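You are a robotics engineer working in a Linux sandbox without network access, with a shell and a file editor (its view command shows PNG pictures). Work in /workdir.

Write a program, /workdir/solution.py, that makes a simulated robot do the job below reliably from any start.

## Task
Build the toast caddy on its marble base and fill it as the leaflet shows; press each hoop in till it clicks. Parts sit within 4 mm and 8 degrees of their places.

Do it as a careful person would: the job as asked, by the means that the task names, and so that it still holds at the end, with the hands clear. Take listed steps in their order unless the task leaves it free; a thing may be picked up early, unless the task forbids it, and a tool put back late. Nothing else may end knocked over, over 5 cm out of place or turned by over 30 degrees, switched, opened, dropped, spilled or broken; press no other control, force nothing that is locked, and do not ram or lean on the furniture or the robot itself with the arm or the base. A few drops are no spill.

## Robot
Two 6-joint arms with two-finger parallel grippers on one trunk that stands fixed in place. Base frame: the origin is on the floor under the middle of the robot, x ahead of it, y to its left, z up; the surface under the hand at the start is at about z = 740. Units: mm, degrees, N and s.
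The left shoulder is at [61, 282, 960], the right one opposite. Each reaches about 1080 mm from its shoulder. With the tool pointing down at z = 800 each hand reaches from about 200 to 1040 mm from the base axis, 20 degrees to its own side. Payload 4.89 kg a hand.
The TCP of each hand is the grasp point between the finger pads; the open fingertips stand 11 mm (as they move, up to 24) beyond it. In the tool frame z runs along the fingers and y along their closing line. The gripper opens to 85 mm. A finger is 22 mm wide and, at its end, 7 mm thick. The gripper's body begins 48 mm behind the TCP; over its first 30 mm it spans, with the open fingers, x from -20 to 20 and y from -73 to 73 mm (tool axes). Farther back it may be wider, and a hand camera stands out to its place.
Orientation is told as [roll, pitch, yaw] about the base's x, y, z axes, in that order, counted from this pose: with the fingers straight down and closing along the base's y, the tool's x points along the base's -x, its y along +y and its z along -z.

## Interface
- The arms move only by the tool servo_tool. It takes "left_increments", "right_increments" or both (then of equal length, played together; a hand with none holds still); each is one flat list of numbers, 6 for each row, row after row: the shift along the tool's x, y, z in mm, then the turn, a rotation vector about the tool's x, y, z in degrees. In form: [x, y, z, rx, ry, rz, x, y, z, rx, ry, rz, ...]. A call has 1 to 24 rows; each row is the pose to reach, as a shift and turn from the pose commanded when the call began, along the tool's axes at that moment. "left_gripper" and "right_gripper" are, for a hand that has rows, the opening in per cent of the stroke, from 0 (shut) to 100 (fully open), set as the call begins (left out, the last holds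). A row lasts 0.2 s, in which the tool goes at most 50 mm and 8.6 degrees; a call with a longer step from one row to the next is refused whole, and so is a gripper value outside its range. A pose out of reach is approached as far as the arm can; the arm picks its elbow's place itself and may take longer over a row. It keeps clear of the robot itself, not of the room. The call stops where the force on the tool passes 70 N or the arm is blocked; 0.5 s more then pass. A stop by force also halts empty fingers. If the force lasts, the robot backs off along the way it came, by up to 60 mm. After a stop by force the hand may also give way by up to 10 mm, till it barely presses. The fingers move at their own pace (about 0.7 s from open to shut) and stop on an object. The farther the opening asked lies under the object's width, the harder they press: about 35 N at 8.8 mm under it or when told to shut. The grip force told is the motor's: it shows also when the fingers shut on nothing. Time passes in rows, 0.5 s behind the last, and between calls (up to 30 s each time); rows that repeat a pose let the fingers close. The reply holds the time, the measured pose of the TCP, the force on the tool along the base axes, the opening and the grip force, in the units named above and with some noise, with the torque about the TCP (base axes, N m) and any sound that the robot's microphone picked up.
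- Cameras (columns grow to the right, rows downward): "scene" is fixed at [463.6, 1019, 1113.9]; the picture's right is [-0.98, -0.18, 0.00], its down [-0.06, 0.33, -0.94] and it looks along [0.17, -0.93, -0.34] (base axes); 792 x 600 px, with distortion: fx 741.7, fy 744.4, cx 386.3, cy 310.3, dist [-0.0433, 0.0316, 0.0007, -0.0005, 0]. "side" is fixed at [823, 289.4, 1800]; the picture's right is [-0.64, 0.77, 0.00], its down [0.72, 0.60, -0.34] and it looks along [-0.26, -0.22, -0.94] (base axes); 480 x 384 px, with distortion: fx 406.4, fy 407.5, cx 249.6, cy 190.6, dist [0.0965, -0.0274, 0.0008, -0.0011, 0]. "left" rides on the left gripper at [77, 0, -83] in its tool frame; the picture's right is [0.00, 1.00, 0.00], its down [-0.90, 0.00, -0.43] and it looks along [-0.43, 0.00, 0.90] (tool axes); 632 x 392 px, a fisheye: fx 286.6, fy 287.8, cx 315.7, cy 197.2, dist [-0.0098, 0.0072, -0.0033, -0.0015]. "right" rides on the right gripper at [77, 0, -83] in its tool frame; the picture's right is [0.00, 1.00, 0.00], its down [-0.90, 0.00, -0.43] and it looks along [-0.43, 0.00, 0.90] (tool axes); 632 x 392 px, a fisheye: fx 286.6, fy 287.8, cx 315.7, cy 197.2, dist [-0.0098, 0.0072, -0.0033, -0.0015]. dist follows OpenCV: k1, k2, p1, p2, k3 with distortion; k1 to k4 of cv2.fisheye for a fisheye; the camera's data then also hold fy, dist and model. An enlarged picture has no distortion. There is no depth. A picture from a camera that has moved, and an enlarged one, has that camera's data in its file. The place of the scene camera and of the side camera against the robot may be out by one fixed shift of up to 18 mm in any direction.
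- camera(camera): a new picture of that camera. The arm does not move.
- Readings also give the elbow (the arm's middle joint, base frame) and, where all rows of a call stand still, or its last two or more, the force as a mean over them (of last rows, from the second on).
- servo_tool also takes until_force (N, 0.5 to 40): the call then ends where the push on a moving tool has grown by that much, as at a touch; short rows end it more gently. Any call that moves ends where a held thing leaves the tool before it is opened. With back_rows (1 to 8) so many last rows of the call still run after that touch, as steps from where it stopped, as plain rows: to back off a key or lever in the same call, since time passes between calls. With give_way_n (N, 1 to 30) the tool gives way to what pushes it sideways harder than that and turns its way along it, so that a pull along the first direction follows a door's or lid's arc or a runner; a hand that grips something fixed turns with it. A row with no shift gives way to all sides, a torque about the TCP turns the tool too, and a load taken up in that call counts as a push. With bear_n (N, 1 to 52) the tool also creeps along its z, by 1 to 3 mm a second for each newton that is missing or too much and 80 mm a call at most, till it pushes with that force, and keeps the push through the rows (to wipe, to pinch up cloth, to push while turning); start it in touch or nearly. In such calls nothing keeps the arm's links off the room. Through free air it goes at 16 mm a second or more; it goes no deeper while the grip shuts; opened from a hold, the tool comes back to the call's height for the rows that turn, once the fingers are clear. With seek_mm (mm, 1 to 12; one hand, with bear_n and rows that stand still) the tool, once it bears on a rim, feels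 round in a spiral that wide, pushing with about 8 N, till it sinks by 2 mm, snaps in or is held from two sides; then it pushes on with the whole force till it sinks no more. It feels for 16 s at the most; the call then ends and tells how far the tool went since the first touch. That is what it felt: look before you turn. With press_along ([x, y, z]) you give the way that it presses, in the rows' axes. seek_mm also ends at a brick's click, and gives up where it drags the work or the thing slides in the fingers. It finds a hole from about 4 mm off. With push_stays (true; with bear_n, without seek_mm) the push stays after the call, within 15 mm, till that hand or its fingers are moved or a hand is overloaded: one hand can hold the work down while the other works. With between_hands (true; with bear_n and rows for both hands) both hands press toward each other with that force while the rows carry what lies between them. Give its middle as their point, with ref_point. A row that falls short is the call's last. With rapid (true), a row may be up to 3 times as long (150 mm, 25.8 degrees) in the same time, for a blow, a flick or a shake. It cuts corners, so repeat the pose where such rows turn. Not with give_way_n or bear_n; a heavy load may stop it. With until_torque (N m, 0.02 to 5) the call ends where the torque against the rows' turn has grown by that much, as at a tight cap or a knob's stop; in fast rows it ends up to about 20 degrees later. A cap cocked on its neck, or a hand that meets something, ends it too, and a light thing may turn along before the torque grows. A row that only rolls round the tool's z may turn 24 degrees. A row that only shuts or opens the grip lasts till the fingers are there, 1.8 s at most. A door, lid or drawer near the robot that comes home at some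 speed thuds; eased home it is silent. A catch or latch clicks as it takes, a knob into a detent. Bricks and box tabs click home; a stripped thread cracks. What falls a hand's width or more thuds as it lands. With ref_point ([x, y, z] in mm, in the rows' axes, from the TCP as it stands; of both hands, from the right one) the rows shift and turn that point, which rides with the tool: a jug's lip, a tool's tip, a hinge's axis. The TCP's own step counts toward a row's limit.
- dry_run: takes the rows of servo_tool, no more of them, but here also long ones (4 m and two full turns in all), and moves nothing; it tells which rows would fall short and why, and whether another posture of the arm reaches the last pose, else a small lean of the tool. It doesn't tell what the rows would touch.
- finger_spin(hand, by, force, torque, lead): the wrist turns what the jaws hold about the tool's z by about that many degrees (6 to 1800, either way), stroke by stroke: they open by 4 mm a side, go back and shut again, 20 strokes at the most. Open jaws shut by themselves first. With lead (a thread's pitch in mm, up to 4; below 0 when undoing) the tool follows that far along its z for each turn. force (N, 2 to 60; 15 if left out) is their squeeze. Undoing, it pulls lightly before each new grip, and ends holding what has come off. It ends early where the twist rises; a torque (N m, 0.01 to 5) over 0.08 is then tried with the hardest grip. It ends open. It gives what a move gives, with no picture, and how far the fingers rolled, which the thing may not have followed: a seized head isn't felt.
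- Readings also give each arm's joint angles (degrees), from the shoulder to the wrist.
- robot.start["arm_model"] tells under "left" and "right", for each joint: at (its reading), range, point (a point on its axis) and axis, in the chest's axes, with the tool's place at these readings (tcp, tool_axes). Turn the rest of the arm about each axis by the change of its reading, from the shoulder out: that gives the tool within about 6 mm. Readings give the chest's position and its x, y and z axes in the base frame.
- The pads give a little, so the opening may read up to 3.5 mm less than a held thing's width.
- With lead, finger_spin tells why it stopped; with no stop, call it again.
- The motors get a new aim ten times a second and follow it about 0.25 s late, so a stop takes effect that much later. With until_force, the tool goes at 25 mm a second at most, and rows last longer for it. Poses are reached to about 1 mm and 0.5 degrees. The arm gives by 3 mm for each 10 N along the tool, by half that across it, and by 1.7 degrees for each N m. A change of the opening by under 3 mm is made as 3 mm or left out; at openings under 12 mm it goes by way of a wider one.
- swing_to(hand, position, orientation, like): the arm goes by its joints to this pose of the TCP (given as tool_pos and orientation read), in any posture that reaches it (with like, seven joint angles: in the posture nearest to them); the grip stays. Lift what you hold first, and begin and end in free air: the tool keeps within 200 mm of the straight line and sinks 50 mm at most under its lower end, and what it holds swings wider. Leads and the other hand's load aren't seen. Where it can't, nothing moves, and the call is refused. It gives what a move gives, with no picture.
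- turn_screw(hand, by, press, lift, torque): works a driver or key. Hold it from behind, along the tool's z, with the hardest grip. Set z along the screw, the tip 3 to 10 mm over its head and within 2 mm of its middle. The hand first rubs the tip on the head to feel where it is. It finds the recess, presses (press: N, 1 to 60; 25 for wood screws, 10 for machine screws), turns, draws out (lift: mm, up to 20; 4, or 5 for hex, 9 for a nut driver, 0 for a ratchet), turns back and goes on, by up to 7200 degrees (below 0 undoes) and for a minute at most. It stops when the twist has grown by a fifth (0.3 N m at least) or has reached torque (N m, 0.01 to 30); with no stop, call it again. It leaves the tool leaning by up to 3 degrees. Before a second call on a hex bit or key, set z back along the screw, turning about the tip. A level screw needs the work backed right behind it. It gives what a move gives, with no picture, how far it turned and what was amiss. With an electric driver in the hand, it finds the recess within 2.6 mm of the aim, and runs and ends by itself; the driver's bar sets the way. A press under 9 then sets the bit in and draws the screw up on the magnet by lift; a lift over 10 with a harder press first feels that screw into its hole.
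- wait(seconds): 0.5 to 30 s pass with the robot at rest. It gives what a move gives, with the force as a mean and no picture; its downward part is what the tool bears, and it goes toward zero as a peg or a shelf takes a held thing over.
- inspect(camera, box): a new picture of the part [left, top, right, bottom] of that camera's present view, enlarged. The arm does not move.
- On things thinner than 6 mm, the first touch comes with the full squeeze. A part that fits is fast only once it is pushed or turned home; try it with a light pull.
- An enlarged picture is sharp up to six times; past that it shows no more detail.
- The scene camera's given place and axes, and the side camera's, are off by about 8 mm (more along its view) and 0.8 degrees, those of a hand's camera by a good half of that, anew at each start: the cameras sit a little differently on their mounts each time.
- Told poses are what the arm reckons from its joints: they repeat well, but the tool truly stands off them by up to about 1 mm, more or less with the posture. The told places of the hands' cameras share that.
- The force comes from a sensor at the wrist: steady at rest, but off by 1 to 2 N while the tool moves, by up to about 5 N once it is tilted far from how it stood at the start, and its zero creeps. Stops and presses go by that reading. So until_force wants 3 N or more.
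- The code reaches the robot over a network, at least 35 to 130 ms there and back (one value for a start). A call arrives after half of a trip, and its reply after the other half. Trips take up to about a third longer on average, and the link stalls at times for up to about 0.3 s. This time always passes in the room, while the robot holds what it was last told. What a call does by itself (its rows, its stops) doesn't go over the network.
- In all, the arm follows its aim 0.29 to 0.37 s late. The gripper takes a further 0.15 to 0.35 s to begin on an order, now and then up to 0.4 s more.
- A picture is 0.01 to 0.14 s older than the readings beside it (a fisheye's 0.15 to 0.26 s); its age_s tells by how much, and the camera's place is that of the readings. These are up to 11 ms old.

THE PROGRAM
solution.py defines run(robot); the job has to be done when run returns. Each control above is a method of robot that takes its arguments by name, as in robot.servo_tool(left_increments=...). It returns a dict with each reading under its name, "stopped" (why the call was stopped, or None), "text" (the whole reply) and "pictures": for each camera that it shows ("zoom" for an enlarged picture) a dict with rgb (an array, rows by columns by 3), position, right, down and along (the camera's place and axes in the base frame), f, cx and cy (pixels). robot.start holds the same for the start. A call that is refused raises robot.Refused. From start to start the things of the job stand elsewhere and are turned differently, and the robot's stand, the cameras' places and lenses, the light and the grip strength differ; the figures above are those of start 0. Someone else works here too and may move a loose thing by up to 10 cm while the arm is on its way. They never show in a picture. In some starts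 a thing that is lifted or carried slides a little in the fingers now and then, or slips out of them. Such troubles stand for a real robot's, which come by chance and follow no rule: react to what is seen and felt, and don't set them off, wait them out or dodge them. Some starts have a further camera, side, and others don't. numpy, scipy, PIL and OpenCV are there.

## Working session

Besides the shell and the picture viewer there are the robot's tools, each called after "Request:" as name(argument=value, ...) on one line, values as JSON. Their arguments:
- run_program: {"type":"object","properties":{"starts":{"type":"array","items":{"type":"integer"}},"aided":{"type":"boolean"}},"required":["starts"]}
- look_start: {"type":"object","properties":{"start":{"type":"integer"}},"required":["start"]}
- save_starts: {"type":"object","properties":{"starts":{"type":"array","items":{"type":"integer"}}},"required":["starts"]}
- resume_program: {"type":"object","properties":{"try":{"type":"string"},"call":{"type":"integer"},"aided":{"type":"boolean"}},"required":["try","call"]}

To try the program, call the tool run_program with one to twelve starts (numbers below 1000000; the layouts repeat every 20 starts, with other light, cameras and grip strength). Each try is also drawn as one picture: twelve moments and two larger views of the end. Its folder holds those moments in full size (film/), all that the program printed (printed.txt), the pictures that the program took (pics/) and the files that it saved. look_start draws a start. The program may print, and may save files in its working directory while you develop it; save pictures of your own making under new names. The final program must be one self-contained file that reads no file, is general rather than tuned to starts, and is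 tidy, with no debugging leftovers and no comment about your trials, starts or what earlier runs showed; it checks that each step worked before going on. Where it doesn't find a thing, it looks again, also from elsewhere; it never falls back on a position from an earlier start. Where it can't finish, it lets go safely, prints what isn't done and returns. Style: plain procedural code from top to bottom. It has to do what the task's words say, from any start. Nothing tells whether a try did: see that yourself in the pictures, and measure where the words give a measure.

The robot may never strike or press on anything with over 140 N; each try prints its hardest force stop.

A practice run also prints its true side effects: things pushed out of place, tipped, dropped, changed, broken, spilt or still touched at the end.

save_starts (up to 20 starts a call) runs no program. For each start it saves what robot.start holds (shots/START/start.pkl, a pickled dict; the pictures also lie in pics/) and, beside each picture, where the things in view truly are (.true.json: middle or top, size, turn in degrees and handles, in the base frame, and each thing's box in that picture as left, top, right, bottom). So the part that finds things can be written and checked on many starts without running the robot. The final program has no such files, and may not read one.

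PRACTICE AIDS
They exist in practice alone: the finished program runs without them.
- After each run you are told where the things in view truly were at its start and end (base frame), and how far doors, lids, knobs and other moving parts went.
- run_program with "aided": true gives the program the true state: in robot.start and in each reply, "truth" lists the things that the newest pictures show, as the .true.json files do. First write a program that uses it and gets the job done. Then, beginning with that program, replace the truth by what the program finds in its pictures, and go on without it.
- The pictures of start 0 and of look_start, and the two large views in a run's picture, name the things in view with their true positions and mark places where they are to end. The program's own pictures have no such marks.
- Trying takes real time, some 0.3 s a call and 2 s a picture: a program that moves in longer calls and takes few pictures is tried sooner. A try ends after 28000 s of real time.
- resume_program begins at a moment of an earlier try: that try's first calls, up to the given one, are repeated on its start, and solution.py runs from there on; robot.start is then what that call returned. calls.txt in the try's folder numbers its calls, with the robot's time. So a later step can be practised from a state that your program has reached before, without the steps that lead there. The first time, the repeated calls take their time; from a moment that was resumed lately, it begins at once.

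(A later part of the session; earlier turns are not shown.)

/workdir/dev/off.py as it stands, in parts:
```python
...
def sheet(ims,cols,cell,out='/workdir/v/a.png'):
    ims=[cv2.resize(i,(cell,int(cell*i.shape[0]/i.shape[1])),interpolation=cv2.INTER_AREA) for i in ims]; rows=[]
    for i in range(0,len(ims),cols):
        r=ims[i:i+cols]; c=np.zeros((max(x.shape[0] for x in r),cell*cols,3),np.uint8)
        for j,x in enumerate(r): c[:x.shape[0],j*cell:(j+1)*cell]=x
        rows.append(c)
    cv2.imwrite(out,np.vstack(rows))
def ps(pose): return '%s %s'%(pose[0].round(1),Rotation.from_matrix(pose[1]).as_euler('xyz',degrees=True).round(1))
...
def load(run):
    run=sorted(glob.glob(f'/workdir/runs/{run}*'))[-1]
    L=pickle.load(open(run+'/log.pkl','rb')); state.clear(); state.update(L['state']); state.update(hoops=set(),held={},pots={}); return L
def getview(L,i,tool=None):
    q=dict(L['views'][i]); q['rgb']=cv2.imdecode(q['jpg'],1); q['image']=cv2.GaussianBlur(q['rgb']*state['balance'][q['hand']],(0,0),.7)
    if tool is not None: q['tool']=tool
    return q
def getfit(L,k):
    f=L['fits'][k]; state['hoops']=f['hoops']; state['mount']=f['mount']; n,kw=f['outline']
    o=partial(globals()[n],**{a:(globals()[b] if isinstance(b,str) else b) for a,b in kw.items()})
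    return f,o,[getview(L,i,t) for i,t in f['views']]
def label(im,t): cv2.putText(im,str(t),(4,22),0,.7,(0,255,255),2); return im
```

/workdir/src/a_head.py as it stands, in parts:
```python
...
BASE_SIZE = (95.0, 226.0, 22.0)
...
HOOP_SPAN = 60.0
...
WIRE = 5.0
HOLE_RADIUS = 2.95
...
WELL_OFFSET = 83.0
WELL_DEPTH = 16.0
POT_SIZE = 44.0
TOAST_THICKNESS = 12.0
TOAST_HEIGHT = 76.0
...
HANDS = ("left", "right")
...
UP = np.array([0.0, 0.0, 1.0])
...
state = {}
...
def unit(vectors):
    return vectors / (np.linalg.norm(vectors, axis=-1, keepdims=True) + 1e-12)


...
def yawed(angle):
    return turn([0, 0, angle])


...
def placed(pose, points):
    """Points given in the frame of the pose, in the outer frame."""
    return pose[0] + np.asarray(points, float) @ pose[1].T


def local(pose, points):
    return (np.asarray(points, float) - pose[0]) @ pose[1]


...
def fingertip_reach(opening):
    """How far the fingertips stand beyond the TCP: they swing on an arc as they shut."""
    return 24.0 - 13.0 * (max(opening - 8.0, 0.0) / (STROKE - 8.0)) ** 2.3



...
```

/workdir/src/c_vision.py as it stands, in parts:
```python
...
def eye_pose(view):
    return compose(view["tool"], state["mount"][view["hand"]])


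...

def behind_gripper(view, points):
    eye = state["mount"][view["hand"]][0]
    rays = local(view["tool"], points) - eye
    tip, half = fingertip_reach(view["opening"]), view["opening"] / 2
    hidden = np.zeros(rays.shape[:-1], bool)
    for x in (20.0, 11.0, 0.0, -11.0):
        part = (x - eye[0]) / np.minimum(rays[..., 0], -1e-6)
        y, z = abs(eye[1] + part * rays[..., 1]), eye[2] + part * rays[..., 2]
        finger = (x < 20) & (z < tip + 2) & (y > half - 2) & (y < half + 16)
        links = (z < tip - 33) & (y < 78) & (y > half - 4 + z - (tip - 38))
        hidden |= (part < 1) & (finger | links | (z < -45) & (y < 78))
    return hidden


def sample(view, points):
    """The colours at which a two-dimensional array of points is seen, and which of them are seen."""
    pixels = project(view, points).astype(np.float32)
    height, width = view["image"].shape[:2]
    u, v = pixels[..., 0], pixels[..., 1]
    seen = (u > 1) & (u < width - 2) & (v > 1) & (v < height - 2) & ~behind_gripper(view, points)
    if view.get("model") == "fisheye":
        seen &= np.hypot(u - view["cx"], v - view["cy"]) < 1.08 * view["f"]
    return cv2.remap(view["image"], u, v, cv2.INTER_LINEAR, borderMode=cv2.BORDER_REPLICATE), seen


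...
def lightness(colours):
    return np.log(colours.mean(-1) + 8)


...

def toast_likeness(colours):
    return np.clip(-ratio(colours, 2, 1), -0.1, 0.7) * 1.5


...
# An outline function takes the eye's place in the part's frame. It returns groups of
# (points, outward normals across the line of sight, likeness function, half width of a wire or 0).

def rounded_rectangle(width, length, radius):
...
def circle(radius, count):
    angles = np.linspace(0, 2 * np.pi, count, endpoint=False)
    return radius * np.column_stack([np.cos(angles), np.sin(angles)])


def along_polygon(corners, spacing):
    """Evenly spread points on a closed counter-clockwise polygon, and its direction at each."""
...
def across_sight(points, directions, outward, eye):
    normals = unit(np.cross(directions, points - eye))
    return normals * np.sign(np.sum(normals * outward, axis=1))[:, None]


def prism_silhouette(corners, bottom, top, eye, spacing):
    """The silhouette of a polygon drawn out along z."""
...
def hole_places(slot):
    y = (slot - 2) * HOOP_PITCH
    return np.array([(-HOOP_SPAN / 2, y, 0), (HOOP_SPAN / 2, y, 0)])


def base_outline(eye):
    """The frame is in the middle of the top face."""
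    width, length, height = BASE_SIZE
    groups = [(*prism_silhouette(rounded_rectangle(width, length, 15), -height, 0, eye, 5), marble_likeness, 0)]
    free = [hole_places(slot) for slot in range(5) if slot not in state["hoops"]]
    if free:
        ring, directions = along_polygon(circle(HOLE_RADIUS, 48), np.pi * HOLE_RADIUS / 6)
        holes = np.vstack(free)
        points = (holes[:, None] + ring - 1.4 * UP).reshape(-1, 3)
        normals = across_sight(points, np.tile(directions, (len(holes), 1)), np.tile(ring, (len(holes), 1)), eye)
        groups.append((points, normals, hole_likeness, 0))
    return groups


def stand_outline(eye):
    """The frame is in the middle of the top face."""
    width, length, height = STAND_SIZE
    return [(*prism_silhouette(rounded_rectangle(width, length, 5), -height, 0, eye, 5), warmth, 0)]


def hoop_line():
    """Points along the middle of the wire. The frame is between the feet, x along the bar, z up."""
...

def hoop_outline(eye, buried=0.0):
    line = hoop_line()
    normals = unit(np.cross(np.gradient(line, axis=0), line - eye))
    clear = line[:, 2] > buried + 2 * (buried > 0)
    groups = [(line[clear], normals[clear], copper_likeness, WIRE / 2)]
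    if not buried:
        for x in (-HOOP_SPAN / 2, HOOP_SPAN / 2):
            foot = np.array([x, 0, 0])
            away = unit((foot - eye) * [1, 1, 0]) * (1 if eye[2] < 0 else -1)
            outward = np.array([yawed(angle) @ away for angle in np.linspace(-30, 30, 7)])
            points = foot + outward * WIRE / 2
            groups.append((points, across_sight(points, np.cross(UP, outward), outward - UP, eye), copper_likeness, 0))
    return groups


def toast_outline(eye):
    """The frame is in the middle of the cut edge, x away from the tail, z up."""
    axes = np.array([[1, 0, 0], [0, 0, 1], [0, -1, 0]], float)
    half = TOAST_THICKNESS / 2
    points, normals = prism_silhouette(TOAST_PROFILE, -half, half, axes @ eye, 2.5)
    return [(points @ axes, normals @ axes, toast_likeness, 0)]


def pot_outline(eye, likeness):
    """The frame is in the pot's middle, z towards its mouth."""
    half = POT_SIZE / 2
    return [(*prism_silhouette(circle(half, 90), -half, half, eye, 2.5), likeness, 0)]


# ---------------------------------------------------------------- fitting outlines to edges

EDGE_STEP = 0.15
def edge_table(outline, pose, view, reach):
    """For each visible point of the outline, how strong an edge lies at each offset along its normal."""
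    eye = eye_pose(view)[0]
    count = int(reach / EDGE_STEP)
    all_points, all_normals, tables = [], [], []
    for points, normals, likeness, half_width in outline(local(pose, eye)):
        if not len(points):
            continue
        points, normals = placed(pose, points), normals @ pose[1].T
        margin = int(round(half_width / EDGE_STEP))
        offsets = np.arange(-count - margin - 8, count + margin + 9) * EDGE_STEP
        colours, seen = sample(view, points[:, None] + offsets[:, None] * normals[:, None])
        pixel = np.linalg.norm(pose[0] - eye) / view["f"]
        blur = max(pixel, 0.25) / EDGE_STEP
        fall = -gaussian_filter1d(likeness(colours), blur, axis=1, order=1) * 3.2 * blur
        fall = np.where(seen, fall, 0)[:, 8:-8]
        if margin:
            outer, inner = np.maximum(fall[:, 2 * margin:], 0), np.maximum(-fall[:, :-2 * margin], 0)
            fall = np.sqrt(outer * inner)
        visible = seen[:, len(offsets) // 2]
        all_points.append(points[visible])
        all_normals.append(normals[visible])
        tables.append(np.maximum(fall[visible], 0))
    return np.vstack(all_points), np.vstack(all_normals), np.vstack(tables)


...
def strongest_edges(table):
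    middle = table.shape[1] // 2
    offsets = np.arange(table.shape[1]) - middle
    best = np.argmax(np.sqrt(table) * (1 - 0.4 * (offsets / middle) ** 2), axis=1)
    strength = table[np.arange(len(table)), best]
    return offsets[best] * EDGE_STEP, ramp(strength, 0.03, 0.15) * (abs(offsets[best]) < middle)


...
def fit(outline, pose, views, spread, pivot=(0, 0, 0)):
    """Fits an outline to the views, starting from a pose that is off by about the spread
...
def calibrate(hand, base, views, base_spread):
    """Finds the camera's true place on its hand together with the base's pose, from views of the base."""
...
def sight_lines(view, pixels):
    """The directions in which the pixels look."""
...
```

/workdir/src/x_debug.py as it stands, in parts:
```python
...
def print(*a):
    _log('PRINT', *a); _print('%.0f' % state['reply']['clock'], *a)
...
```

```bash
cd /workdir && python3 - <<'EOF'
s=open('src/c_vision.py').read()
old=s[s.index('def behind_gripper'):s.index('def sample')]
new='''def behind_gripper(view, points):
    eye = state["mount"][view["hand"]][0]
    rays = local(view["tool"], points) - eye
    tip, half = fingertip_reach(view["opening"]), view["opening"] / 2
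    hidden = np.zeros(rays.shape[:-1], bool)
    for x in (19.0, 11.0, 0.0, -11.0):
        part = (x - eye[0]) / np.minimum(rays[..., 0], -1e-6)
        y, z = abs(eye[1] + part * rays[..., 1]), eye[2] + part * rays[..., 2]
        finger = (x < 19) & (z < tip + 2) & (y > half - 0.5) & (y < half + 16)
        links = (z < tip - 36) & (y < half + 36) & (y > half + (z - tip + 46) * half / 45)
        hidden |= (part < 1) & (finger | links | (z < -45) & (y < 60))
    return hidden


'''
s=s.replace(old,new)
open('src/c_vision.py','w').write(s)
EOF
cat > dev/t7.py <<'EOF'
exec(open('/workdir/dev/off.py').read())
L=load('008'); ims=[]
print([ps(state['mount'][h]) for h in HANDS],state['balance'],state['table'])
for i in (12,10,50,48,61,8):
    v=getview(L,i); H,W=v['rgb'].shape[:2]; uu,vv=np.meshgrid(np.arange(W),np.arange(H))
    P=eye_pose(v)[0]+400*sight_lines(v,np.c_[uu.ravel(),vv.ravel()]); m=behind_gripper(v,P).reshape(H,W).astype(np.uint8)
    im=np.clip(v['rgb'][:,:,::-1]*1.4,0,255).astype(np.uint8).copy(); cv2.drawContours(im,cv2.findContours(m,cv2.RETR_LIST,cv2.CHAIN_APPROX_NONE)[0],-1,(0,255,0),1); ims.append(label(im,v['opening']))
sheet(ims,3,520)
EOF
python3 dev/t7.py
```

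```text
['[ 79.7  -2.2 -86.6] [-25.4  -0.1  90. ]', '[ 73.9  -3.3 -78.6] [-25.6  -0.3  90.1]'] {'left': array([0.9633187, 1.       , 1.0564711], dtype=float32), 'right': array([0.93022025, 1.        , 1.0765047 ], dtype=float32)} 739.8990546984355
```

View /workdir/v/a.png

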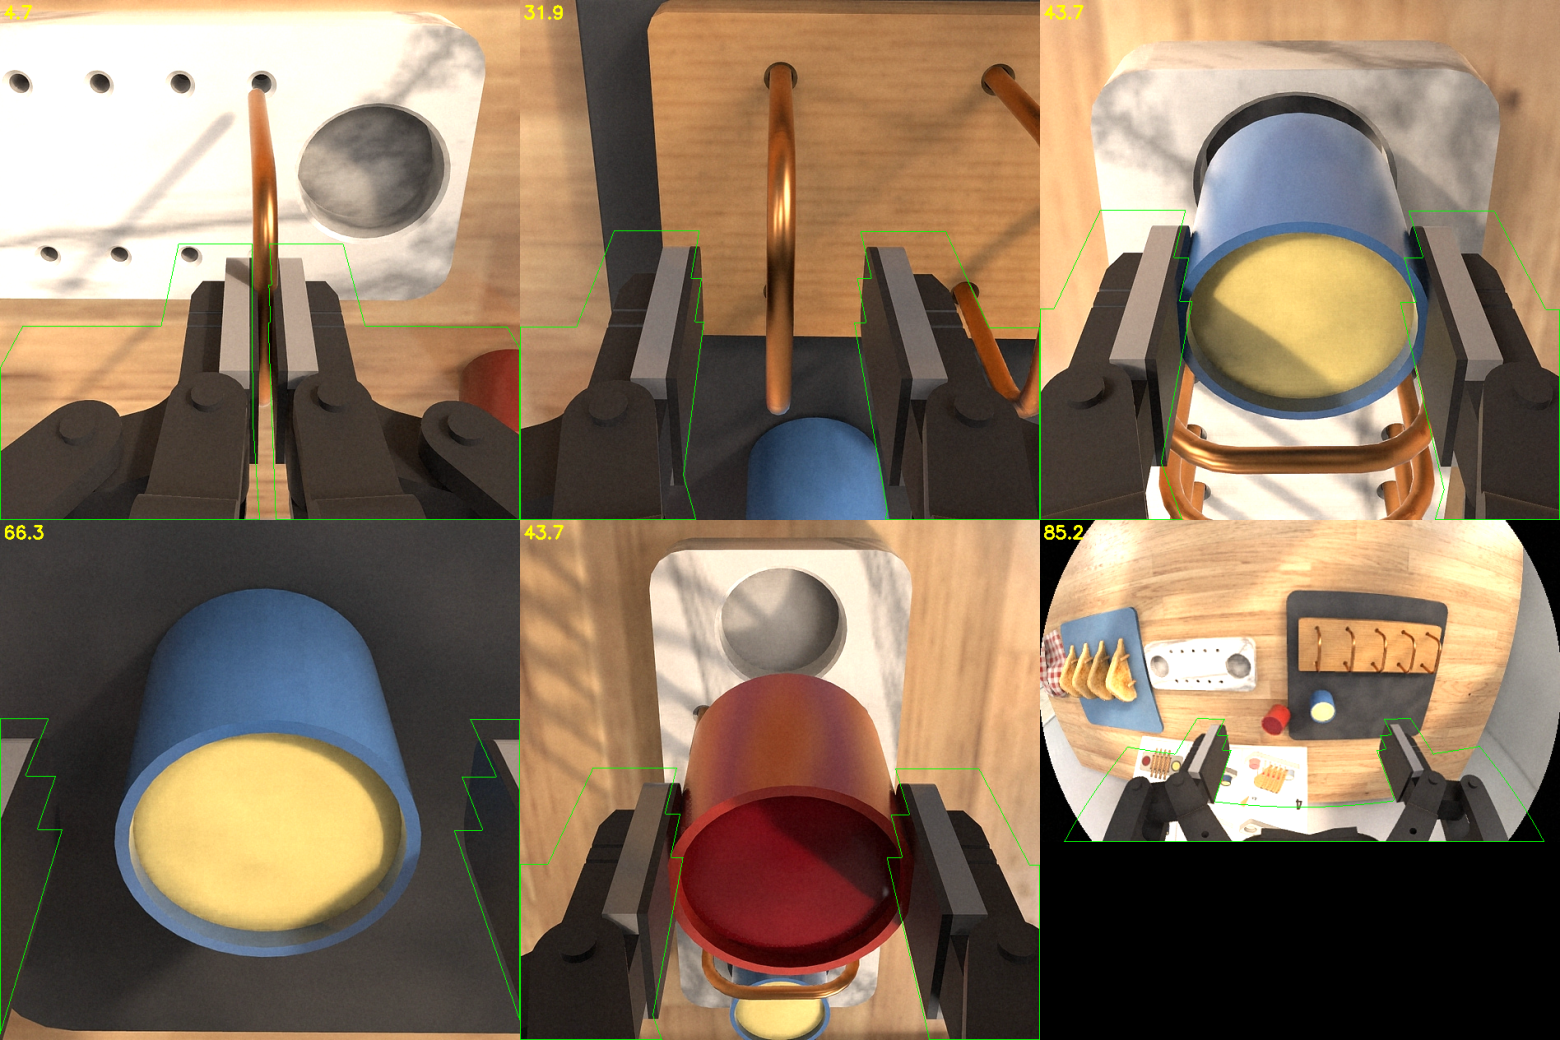

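```bash
cd /workdir && python3 - <<'EOF'
s=open('src/c_vision.py').read()
old=s[s.index('def base_outline'):s.index('def stand_outline')]
new='''def rings(centres, radius, spacing, eye):
    """Points on level circles, and their normals."""
    ring, directions = along_polygon(circle(radius, 72), spacing)
    points = (np.asarray(centres, float)[:, None] + ring).reshape(-1, 3)
    repeats = (len(centres), 1)
    return points, across_sight(points, np.tile(directions, repeats), np.tile(ring, repeats), eye)


def above(outline, level):
    """The outline of a part that is hidden below this level."""
    return lambda eye: [(points[points[:, 2] > level], normals[points[:, 2] > level], *rest)
                        for points, normals, *rest in outline(eye)]


def base_outline(eye):
    """The frame is in the middle of the top face."""
    width, length, height = BASE_SIZE
    wells = [(0, -WELL_OFFSET, 0), (0, WELL_OFFSET, 0)]
    groups = [(*prism_silhouette(rounded_rectangle(width, length, 15), -height, 0, eye, 5), marble_likeness, 0),
              (*rings(wells, WELL_RADIUS, 4, eye), lightness, None)]
    free = [hole_places(slot) - 1.4 * UP for slot in range(5) if slot not in state["hoops"]]
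    if free:
        groups.append((*rings(np.vstack(free), HOLE_RADIUS, np.pi * HOLE_RADIUS / 6, eye), hole_likeness, 0))
    return groups


'''
s=s.replace(old,new)
old=s[s.index('def hoop_outline'):s.index('def toast_outline')]
new='''def hoop_outline(eye):
    line = hoop_line()
    groups = [(line, unit(np.cross(np.gradient(line, axis=0), line - eye)), copper_likeness, WIRE / 2)]
    for x in (-HOOP_SPAN / 2, HOOP_SPAN / 2):
        foot = np.array([x, 0, FOOT_Z])
        away = unit((foot - eye) * [1, 1, 0]) * (1 if eye[2] < 0 else -1)
        outward = np.array([yawed(angle) @ away for angle in np.linspace(-30, 30, 7)])
        points = foot + outward * WIRE / 2
        groups.append((points, across_sight(points, np.cross(UP, outward), outward - UP, eye), copper_likeness, 0))
    return groups


'''
s=s.replace(old,new)
old=s[s.index('def pot_outline'):s.index('# ---------------------------------------------------------------- fitting')]
new='''def pot_outline(eye, likeness, filling=None):
    """The frame is in the pot's middle, z towards its mouth. `filling` tells the inside from the rim."""
    half = POT_SIZE / 2
    groups = [(*prism_silhouette(circle(half, 90), -half, half, eye, 2.5), likeness, 0)]
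    if filling and eye[2] > half + 15:
        groups.append((*rings([half * UP], MOUTH_RADIUS, 2, eye), filling, 0))
    return groups


'''
s=s.replace(old,new)
s=s.replace("margin = int(round(half_width / EDGE_STEP))","margin = int(round((half_width or 0) / EDGE_STEP))")
s=s.replace('''        if margin:
            outer''','''        if half_width is None:
            fall = abs(fall)
        elif half_width:
            outer''')
s=s.replace('''def toast_likeness''','''def darkness(colours):
    return -lightness(colours)


def toast_likeness''')
s=s.replace("likeness function, half width of a wire or 0).","likeness function, kind of edge). The kind is 0 where\n# the likeness falls outwards, None where it may also rise, and for a wire its half width.")
open('src/c_vision.py','w').write(s)
s=open('src/a_head.py').read()
s=s.replace("POT_SIZE = 44.0\n","WELL_RADIUS = 24.2\nPOT_SIZE = 44.0\nMOUTH_RADIUS = 19.5\nFOOT_Z = 0.0\n")
open('src/a_head.py','w').write(s)
EOF
cat >> dev/off.py <<'EOF'
def err(L,v,key,pose,off=0):
    c=placed(pose,(0,0,off)); T=[t for t in v['truth'] if key in t['name']]
    if not T: return ''
    t=min(T,key=lambda t:np.linalg.norm(c-t['centre'])); return 'ERR %s tilt %s'%((c-t['centre']).round(1),t['tilt'])
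def resid(o,pose,V,reach=2.5):
    r=[];P=[];W=[]
    for v in V:
        p,n,t=edge_table(o,pose,v,reach); a,w=strongest_edges(t); r.append(a); P.append(local(pose,p)); W.append(w)
    return np.concatenate(r),np.vstack(P),np.concatenate(W)
EOF
cat > dev/t8.py <<'EOF'
exec(open('/workdir/dev/off.py').read())
L=load('008')
for k,f in enumerate(L['fits']):
    if f['outline'][0]=='base_outline' and f['by']!='calibrate' and (k<35 or k>55) and k>8:
        f,o,V=getfit(L,k); p,s=fit(o,f['guess'],V,f['spread'],f['pivot']); a,P,w=resid(lambda e:base_outline(e)[1:2],p,V)
        a2,_,w2=resid(lambda e:base_outline(e)[:1],p,V)
        print(k,f['by'],ps(p),'%.2f (%.2f)'%(s,f['support']),'well resid',np.percentile(a[w>.5],[20,50,80]).round(2),np.mean(w).round(2),'sil',np.percentile(a2[w2>.5],[20,50,80]).round(2))
    if f['outline'][0]=='pot_outline' and k>58 and f['by']!='examine_pot':
        f,o,V=getfit(L,k); blue='blue' in f['outline'][1]['likeness']; o=partial(o,filling=warmth if blue else darkness)
        oo=above(o,-5) if f['by']=='check_seat' else o
        p,s=fit(oo,f['guess'],V,f['spread'],f['pivot']); a,P,w=resid(lambda e:o(e)[1:2],p,V); a2,_,w2=resid(lambda e:o(e)[:1],p,V)
        print(k,f['by'],ps(p),'%.2f (%.2f)'%(s,f['support']),err(L,V[0],'pot',p),'rim',np.percentile(a[w>.5],[20,50,80]).round(2),np.mean(w).round(2),'sil',np.percentile(a2[w2>.5],[20,50,80]).round(2))
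ks=[k for k,f in enumerate(L['fits']) if f['by']=='measure_in_hand' and 'hoop' in f['outline'][0]]
for k in ks:
    f,o,V=getfit(L,k); p,s=fit(above(hoop_outline,1),f['pose'],V,(.7,.7,.7,.7,.7,.7)); print(ps(p),[np.median(resid(lambda e:o(e)[1:],p,[v])[0]) for v in V])
EOF
python3 dev/t8.py
```

```text
11 refit_base [568.9  26.  761.9] [-0.  -0.  -0.6] 0.91 (0.96) well resid [-1.5 -1.2 -0.6] 0.99 sil [0.  0.  0.3]
12 registered [568.2  25.1 761.7] [-0.1 -0.  -0.6] 0.91 (0.93) well resid [-1.8  -0.08  0.15] 0.98 sil [0.   0.   0.15]
14 registered [568.2  25.1 761.7] [-0.1 -0.  -0.6] 0.91 (0.93) well resid [-1.8  -0.15  0.15] 0.96 sil [0.   0.   0.15]
20 refit_base [568.4  25.8 761.9] [-0.  -0.  -0.5] 0.90 (0.95) well resid [-1.5  -1.2  -0.45] 1.0 sil [0.   0.15 0.15]
21 registered [568.4  24.9 761.4] [-0.1 -0.  -0.6] 0.90 (0.93) well resid [-1.77 -0.08  0.15] 0.95 sil [0.   0.15 0.15]
23 registered [568.3  24.8 761.4] [-0.1 -0.  -0.5] 0.87 (0.90) well resid [-1.77 -0.08  0.15] 0.94 sil [0.   0.15 0.15]
30 refit_base [568.7  25.8 761.9] [-0.  -0.  -0.5] 0.88 (0.94) well resid [-1.5 -1.2 -0.3] 0.99 sil [0.   0.15 0.15]
31 registered [568.2  25.  761.7] [-0.1 -0.  -0.6] 0.86 (0.90) well resid [-1.8  -0.15  0.15] 0.92 sil [-0.15  0.    0.15]
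33 registered [568.1  25.  761.7] [-0.1 -0.  -0.6] 0.85 (0.88) well resid [-1.8  -0.15  0.15] 0.93 sil [-0.15  0.    0.15]
56 registered [567.4  25.7 761.4] [-0.1 -0.  -0.7] 0.80 (0.79) well resid [-1.65  0.    0.3 ] 0.93 sil [-0.15  0.    0.15]
59 pick [641.2 259.2 772. ] [-0.1 -1.3 -0. ] 1.00 (1.00) ERR [1.2 1.2 0. ] tilt 0 rim [-0.15  0.    0.3 ] 1.0 sil [-0.3  -0.15  0.  ]
60 refit_base [567.7  25.9 761.9] [-0.  -0.  -0.7] 0.74 (0.91) well resid [-1.35 -1.05  0.15] 0.75 sil [-0.3  -0.15  0.12]
61 measure_in_hand [569.3 108.5 790.6] [  0.1   0.1 -90.7] 0.88 (0.81) ERR [ 0.3 -1.5 -0.4] tilt 1 rim [-0.15  0.15  0.3 ] 1.0 sil [-0.3  0.   0.3]
62 check_seat [568.8 109.7 768.4] [ -0.1  -1.2 -90.6] 0.90 (0.75) ERR [ 0.8 -0.3  0.4] tilt 0 rim [0.   0.15 0.3 ] 1.0 sil [-0.9  -0.15  0.81]
64 pick [675.7 174.6 766.3] [16.5 -1.5 -0.2] 0.97 (0.92) ERR [ 0.7  1.6 -0.7] tilt 16 rim [-0.15  0.    0.3 ] 1.0 sil [-0.45 -0.15  0.  ]
65 refit_base [567.7  26.7 761.9] [-0.  -0.  -0.7] 0.72 (0.74) well resid [-0.75 -0.15  0.3 ] 0.74 sil [-0.45  0.    0.15]
66 measure_in_hand [566.2 -55.8 790.9] [-0.6  0.5 89. ] 0.83 (0.56) ERR [-0.8  2.2 -1.1] tilt 2 rim [-0.15  0.15  0.3 ] 1.0 sil [-0.3  -0.15  0.57]
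67 refit_base [567.7  26.4 761.9] [-0.  -0.  -0.8] 0.70 (0.75) well resid [-0.6   0.    0.45] 0.76 sil [-0.45  0.    0.12]
68 measure_in_hand [567.1 -57.6 791.5] [-0.4  1.2 89.5] 0.81 (0.52) ERR [ 0.1  1.4 -1.5] tilt 3 rim [-0.15  0.15  0.3 ] 1.0 sil [-0.3   0.    0.39]
69 refit_base [567.7  26.6 761.9] [-0.  -0.  -0.7] 0.70 (0.74) well resid [-0.96 -0.15  0.3 ] 0.79 sil [-0.45  0.    0.15]
70 measure_in_hand [566.5 -52.7 791.9] [ 0.3  1.1 89.1] 0.81 (0.57) ERR [-0.5  2.3 -1.1] tilt 3 rim [0.   0.15 0.3 ] 1.0 sil [-0.3   0.    0.45]
71 refit_base [567.9  26.7 761.9] [-0.  -0.  -0.7] 0.72 (0.81) well resid [-0.9  -0.15  0.45] 0.79 sil [-0.54  0.    0.39]
72 measure_in_hand [566.8 -57.8 791.9] [ 0.5 -0.  89.1] 0.82 (0.54) ERR [-0.2  2.2 -1.1] tilt 2 rim [0.   0.15 0.3 ] 1.0 sil [-0.39 -0.15  0.3 ]
[570.8  72.5 768.4] [-1.8 -0.5 -0.9] [np.float64(-0.6), np.float64(-0.825)]
[568.5  49.4 770.1] [-1.3 -0.1 -1.4] [np.float64(-0.44999999999999996), np.float64(0.15)]
[570.   26.2 769.7] [-1.   0.2 -1.2] [np.float64(-0.3), np.float64(0.15)]
[570.4   1.6 767.6] [-1.3 -0.1 -0.7] [np.float64(-0.44999999999999996), np.float64(-0.75)]
[568.3 -23.3 768.4] [-1.2  0.1 -0.7] [np.float64(-0.44999999999999996), np.float64(-0.6)]
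```

```bash
cd /workdir && python3 - <<'EOF'
s=open('src/c_vision.py').read()
s=s.replace("wells = [(0, -WELL_OFFSET, 0), (0, WELL_OFFSET, 0)]","wells = [(0, -WELL_OFFSET, -1.5), (0, WELL_OFFSET, -1.5)]")
open('src/c_vision.py','w').write(s)
s=open('src/a_head.py').read()
s=s.replace("WELL_RADIUS = 24.2","WELL_RADIUS = 22.7")
open('src/a_head.py','w').write(s)
EOF
cat > dev/t9.py <<'EOF'
exec(open('/workdir/dev/off.py').read())
L=load('008'); b=(np.array([568.6,25.8,761.9]),yawed(-.6))
for i in (5,6,7,8,11,12,14,18,19,21,25,26,49,50,51,57,58):
    v=getview(L,i); state['hoops']=[f for f in L['fits'] if f['clock']>=v['clock']][0]['hoops']
    p,s=fit(base_outline,b,[v],(1,1,1.5,0,0,.3)); a,P,w=resid(lambda e:base_outline(e)[1:2],p,[v])
    print(i,v['by'][-2],'d %.0f'%np.linalg.norm(eye_pose(v)[0]-b[0]),'h %.0f'%(eye_pose(v)[0][2]-762),ps(p),round(s,2),np.percentile(a[w>.5],[20,50,80]).round(2))
# pot radius by silhouette at known height
for k in (58,59,63,64):
    f,o,V=getfit(L,k); blue='blue' in f['outline'][1]['likeness']; o=partial(o,filling=warmth if blue else darkness)
    p,s=fit(o,f['pose'],V,(2,2,2,2,2,0)); a,P,w=resid(lambda e:o(e)[1:2],p,V); a2,_,w2=resid(lambda e:o(e)[:1],p,V)
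    print(k,ps(p),err(L,V[0],'pot',p),a[w>.5].mean().round(2),a2[w2>.5].mean().round(2))
for ids,k in(([45,46,47,48],58),([53,54,55,56],63)):
    f,o,V=getfit(L,k); blue='blue' in f['outline'][1]['likeness']; o=partial(o,filling=warmth if blue else darkness); V=[getview(L,i) for i in ids]
    p,s=fit(o,f['pose'],V,(1,1,1,1,1,0)); print(ps(p),err(L,V[0],'pot',p))
    for v in V:
        a,P,w=resid(lambda e:o(e)[1:2],p,[v],1.2); a2,P2,w2=resid(lambda e:o(e)[:1],p,[v],1.2)
        print('  ',v['id'],'rim',a[w>.5].mean().round(2),'top',a2[(w2>.5)&(P2[:,2]>21)].mean().round(2),'bottom',a2[(w2>.5)&(P2[:,2]<-21)].mean().round(2),'side',a2[(w2>.5)&(abs(P2[:,2])<21)].mean().round(2))
EOF
python3 dev/t9.py
```

```text
5 look_from d 255 h 246 [568.8  25.6 761.5] [-0.  -0.  -0.6] 1.0 [0.   0.3  0.45]
6 look_from d 255 h 215 [569.   25.8 761.7] [-0.  -0.  -0.7] 1.0 [0.   0.3  0.42]
7 look_from d 254 h 249 [568.8  26.  761.8] [-0.  -0.  -0.6] 1.0 [0.   0.15 0.45]
8 holder_guesses d 446 h 374 [567.4  25.5 762.3] [-0.   0.  -0.6] 1.0 [-0.15  0.    0.15]
11 locate_base d 264 h 247 [568.8  26.  762.1] [-0.  -0.  -0.6] 0.97 [0.03 0.3  0.45]
12 measure_in_hand d 192 h 168 [569.1  26.2 761.5] [ 0.  -0.  -0.6] 0.94 [0.15 0.15 0.45]
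14 check_seat d 216 h 196 [568.9  25.9 762.1] [ 0.  -0.  -0.5] 0.97 [0.   0.22 0.45]
18 locate_base d 262 h 248 [568.3  25.8 762.1] [-0.  -0.  -0.5] 0.96 [0.15 0.3  0.45]
19 measure_in_hand d 190 h 170 [568.8  26.  761.8] [-0.  -0.  -0.5] 0.93 [0.15 0.3  0.51]
21 check_seat d 209 h 192 [569.1  26.1 761.1] [-0.  -0.  -0.6] 0.97 [0.3  0.3  0.39]
25 locate_base d 261 h 248 [568.6  25.8 762.3] [-0.  -0.  -0.5] 0.95 [0.   0.15 0.45]
26 measure_in_hand d 187 h 168 [568.8  26.1 761.5] [-0.  -0.  -0.5] 0.9 [0.3  0.3  0.45]
49 locate_base d 283 h 232 [567.7  25.8 761.4] [ 0.   0.  -0.7] 0.81 [-0.48  0.15  0.6 ]
50 measure_in_hand d 215 h 142 [568.   25.2 761.9] [-0.   0.  -0.6] 0.78 [-1.2  0.   0.6]
51 check_seat d 256 h 195 [568.   25.7 762.6] [-0.  -0.  -0.5] 0.76 [-0.03  1.05  1.23]
57 locate_base d 282 h 231 [567.8  25.7 761.9] [-0.  -0.  -0.7] 0.68 [-0.9   0.    0.45]
58 measure_in_hand d 215 h 142 [567.5  25.8 762.1] [ 0.   0.  -0.7] 0.59 [0.   0.15 0.9 ]
58 [640.7 257.8 772.3] [-0.3 -0.8 -0. ] ERR [ 0.7 -0.2  0.3] tilt 0 -0.03 -0.09
59 [641.3 259.2 771.8] [-0.1 -1.3  0. ] ERR [ 1.3  1.2 -0.2] tilt 0 -0.26 -0.05
63 [675.5 173.2 766.2] [16.1 -1.6 -0. ] ERR [ 0.5  0.2 -0.8] tilt 16 0.11 -0.28
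64 [676.  174.8 766. ] [16.5 -1.4 -0.2] ERR [ 1.   1.8 -1. ] tilt 16 0.05 -0.16
[640.9 258.7 772.2] [-0.2 -1.  -0. ] ERR [0.9 0.7 0.2] tilt 0
   45 rim -0.01 top 0.21 bottom -0.31 side -0.11
   46 rim 0.14 top -0.23 bottom -0.01 side 0.05
   47 rim 0.26 top 0.01 bottom 0.21 side 0.01
   48 rim 0.08 top -0.15 bottom -0.27 side -0.09
[675.  173.7 767. ] [15.4 -1.2  0.1] ERR [ 0.   0.7 -0. ] tilt 16
   53 rim 0.08 top -0.07 bottom -0.62 side -0.41
   54 rim -0.16 top -0.13 bottom -0.23 side -0.3
   55 rim 0.18 top -0.16 bottom -0.05 side -0.35
   56 rim -0.01 top -0.45 bottom -0.27 side -0.17
```

```bash
cd /workdir && cat > dev/t9.py <<'EOF'
exec(open('/workdir/dev/off.py').read())
L=load('008'); b=(np.array([568.6,25.8,761.9]),yawed(-.6)); m0=dict(L['fits'][0]['mount'])
for ids in ([5,6,7],[5,6,7,8],[5,6,7,12],[5,6,7,8,12],[5,6,7,8,12,49,57],[5,8,12,49,57,50,58]):
    state['mount']=dict(m0); state['hoops']=set()
    p,s=calibrate('left',b,[getview(L,i) for i in ids],(8,8,.7,.1,.1,3)); m=dict(state['mount'])
    print(ids,ps(p),round(s,2),m['left'][0].round(2),Rotation.from_matrix(m['left'][1]).as_euler('xyz',degrees=True).round(2)); out=[]
    for k in (58,59,61,64,66,72):
        f,o,V=getfit(L,k); state['mount']=m; blue='blue' in f['outline'][1]['likeness']; o=partial(o,filling=warmth if blue else darkness)
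        p,s=fit(o,f['pose'],V,(2,2,2,2,2,0)); out.append(err(L,V[0],'pot',p)[4:-7])
    print('   ',*out)
EOF
python3 dev/t9.py
```

```text
[5, 6, 7] [568.8  25.8 761.8] [-0.  -0.  -0.6] 1.0 [ 79.69  -2.42 -86.6 ] [-25.38  -0.05  89.94]
    [ 0.7 -0.1  0.2] [ 1.3  1.1 -0.2] [ 0.3 -1.6 -0.5] [ 1.   1.7 -1. ]  [-0.7  2.2 -1.2] [-0.1  2.2 -1.2]
[5, 6, 7, 8] [568.7  25.8 761.8] [-0.  -0.  -0.3] 1.0 [ 80.15  -3.49 -86.17] [-25.51   0.02  89.54]
    [0.7 0.7 0.6] [ 1.   0.7 -0.4] [-0.1 -1.3 -0.7] [ 0.8  1.4 -1.4]  [-0.4  2.  -1.5] [ 0.2  1.9 -1.4]
[5, 6, 7, 12] [568.8  25.9 761.8] [-0.  -0.  -0.6] 0.99 [ 79.88  -2.83 -86.65] [-25.41   0.03  89.92]
    [0.7 0.1 0.3] [ 1.2  0.9 -0.1] [ 0.1 -1.4 -0.3] [ 0.9  1.5 -1. ]  [-0.5  2.1 -1.1] [ 0.1  2.1 -1.1]
[5, 6, 7, 8, 12] [568.8  25.8 761.8] [-0.  -0.  -0.3] 0.99 [ 80.63  -3.47 -86.16] [-25.6    0.04  89.6 ]
    [0.7 0.7 1.1] [ 0.8  0.7 -0.3] [-0.1 -1.  -0.6] [ 0.5  1.4 -1.3]  [-0.4  1.7 -1.4] [ 0.2  1.7 -1.3]
[5, 6, 7, 8, 12, 49, 57] [568.6  26.  761.9] [-0.  -0.  -0.3] 0.91 [ 80.72  -3.33 -86.32] [-25.58   0.04  89.56]
    [0.7 1.1 0.2] [ 0.6  0.9 -0.2] [ 0.1 -0.9 -0.5] [ 0.4  1.6 -1.2]  [-0.6  1.6 -1.2] [ 0.   1.5 -1.1]
[5, 8, 12, 49, 57, 50, 58] [568.2  26.  761.8] [-0.  -0.  -0.5] 0.78 [ 81.15  -2.96 -86.02] [-25.65   0.04  89.69]
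    [0.7 1.1 0.1] [ 0.3  1.1 -0.4] [ 0.3 -0.6 -0.7] [ 0.1  1.8 -1.3]  [-0.8  1.2 -1.4] [-0.2  1.2 -1.4]
```

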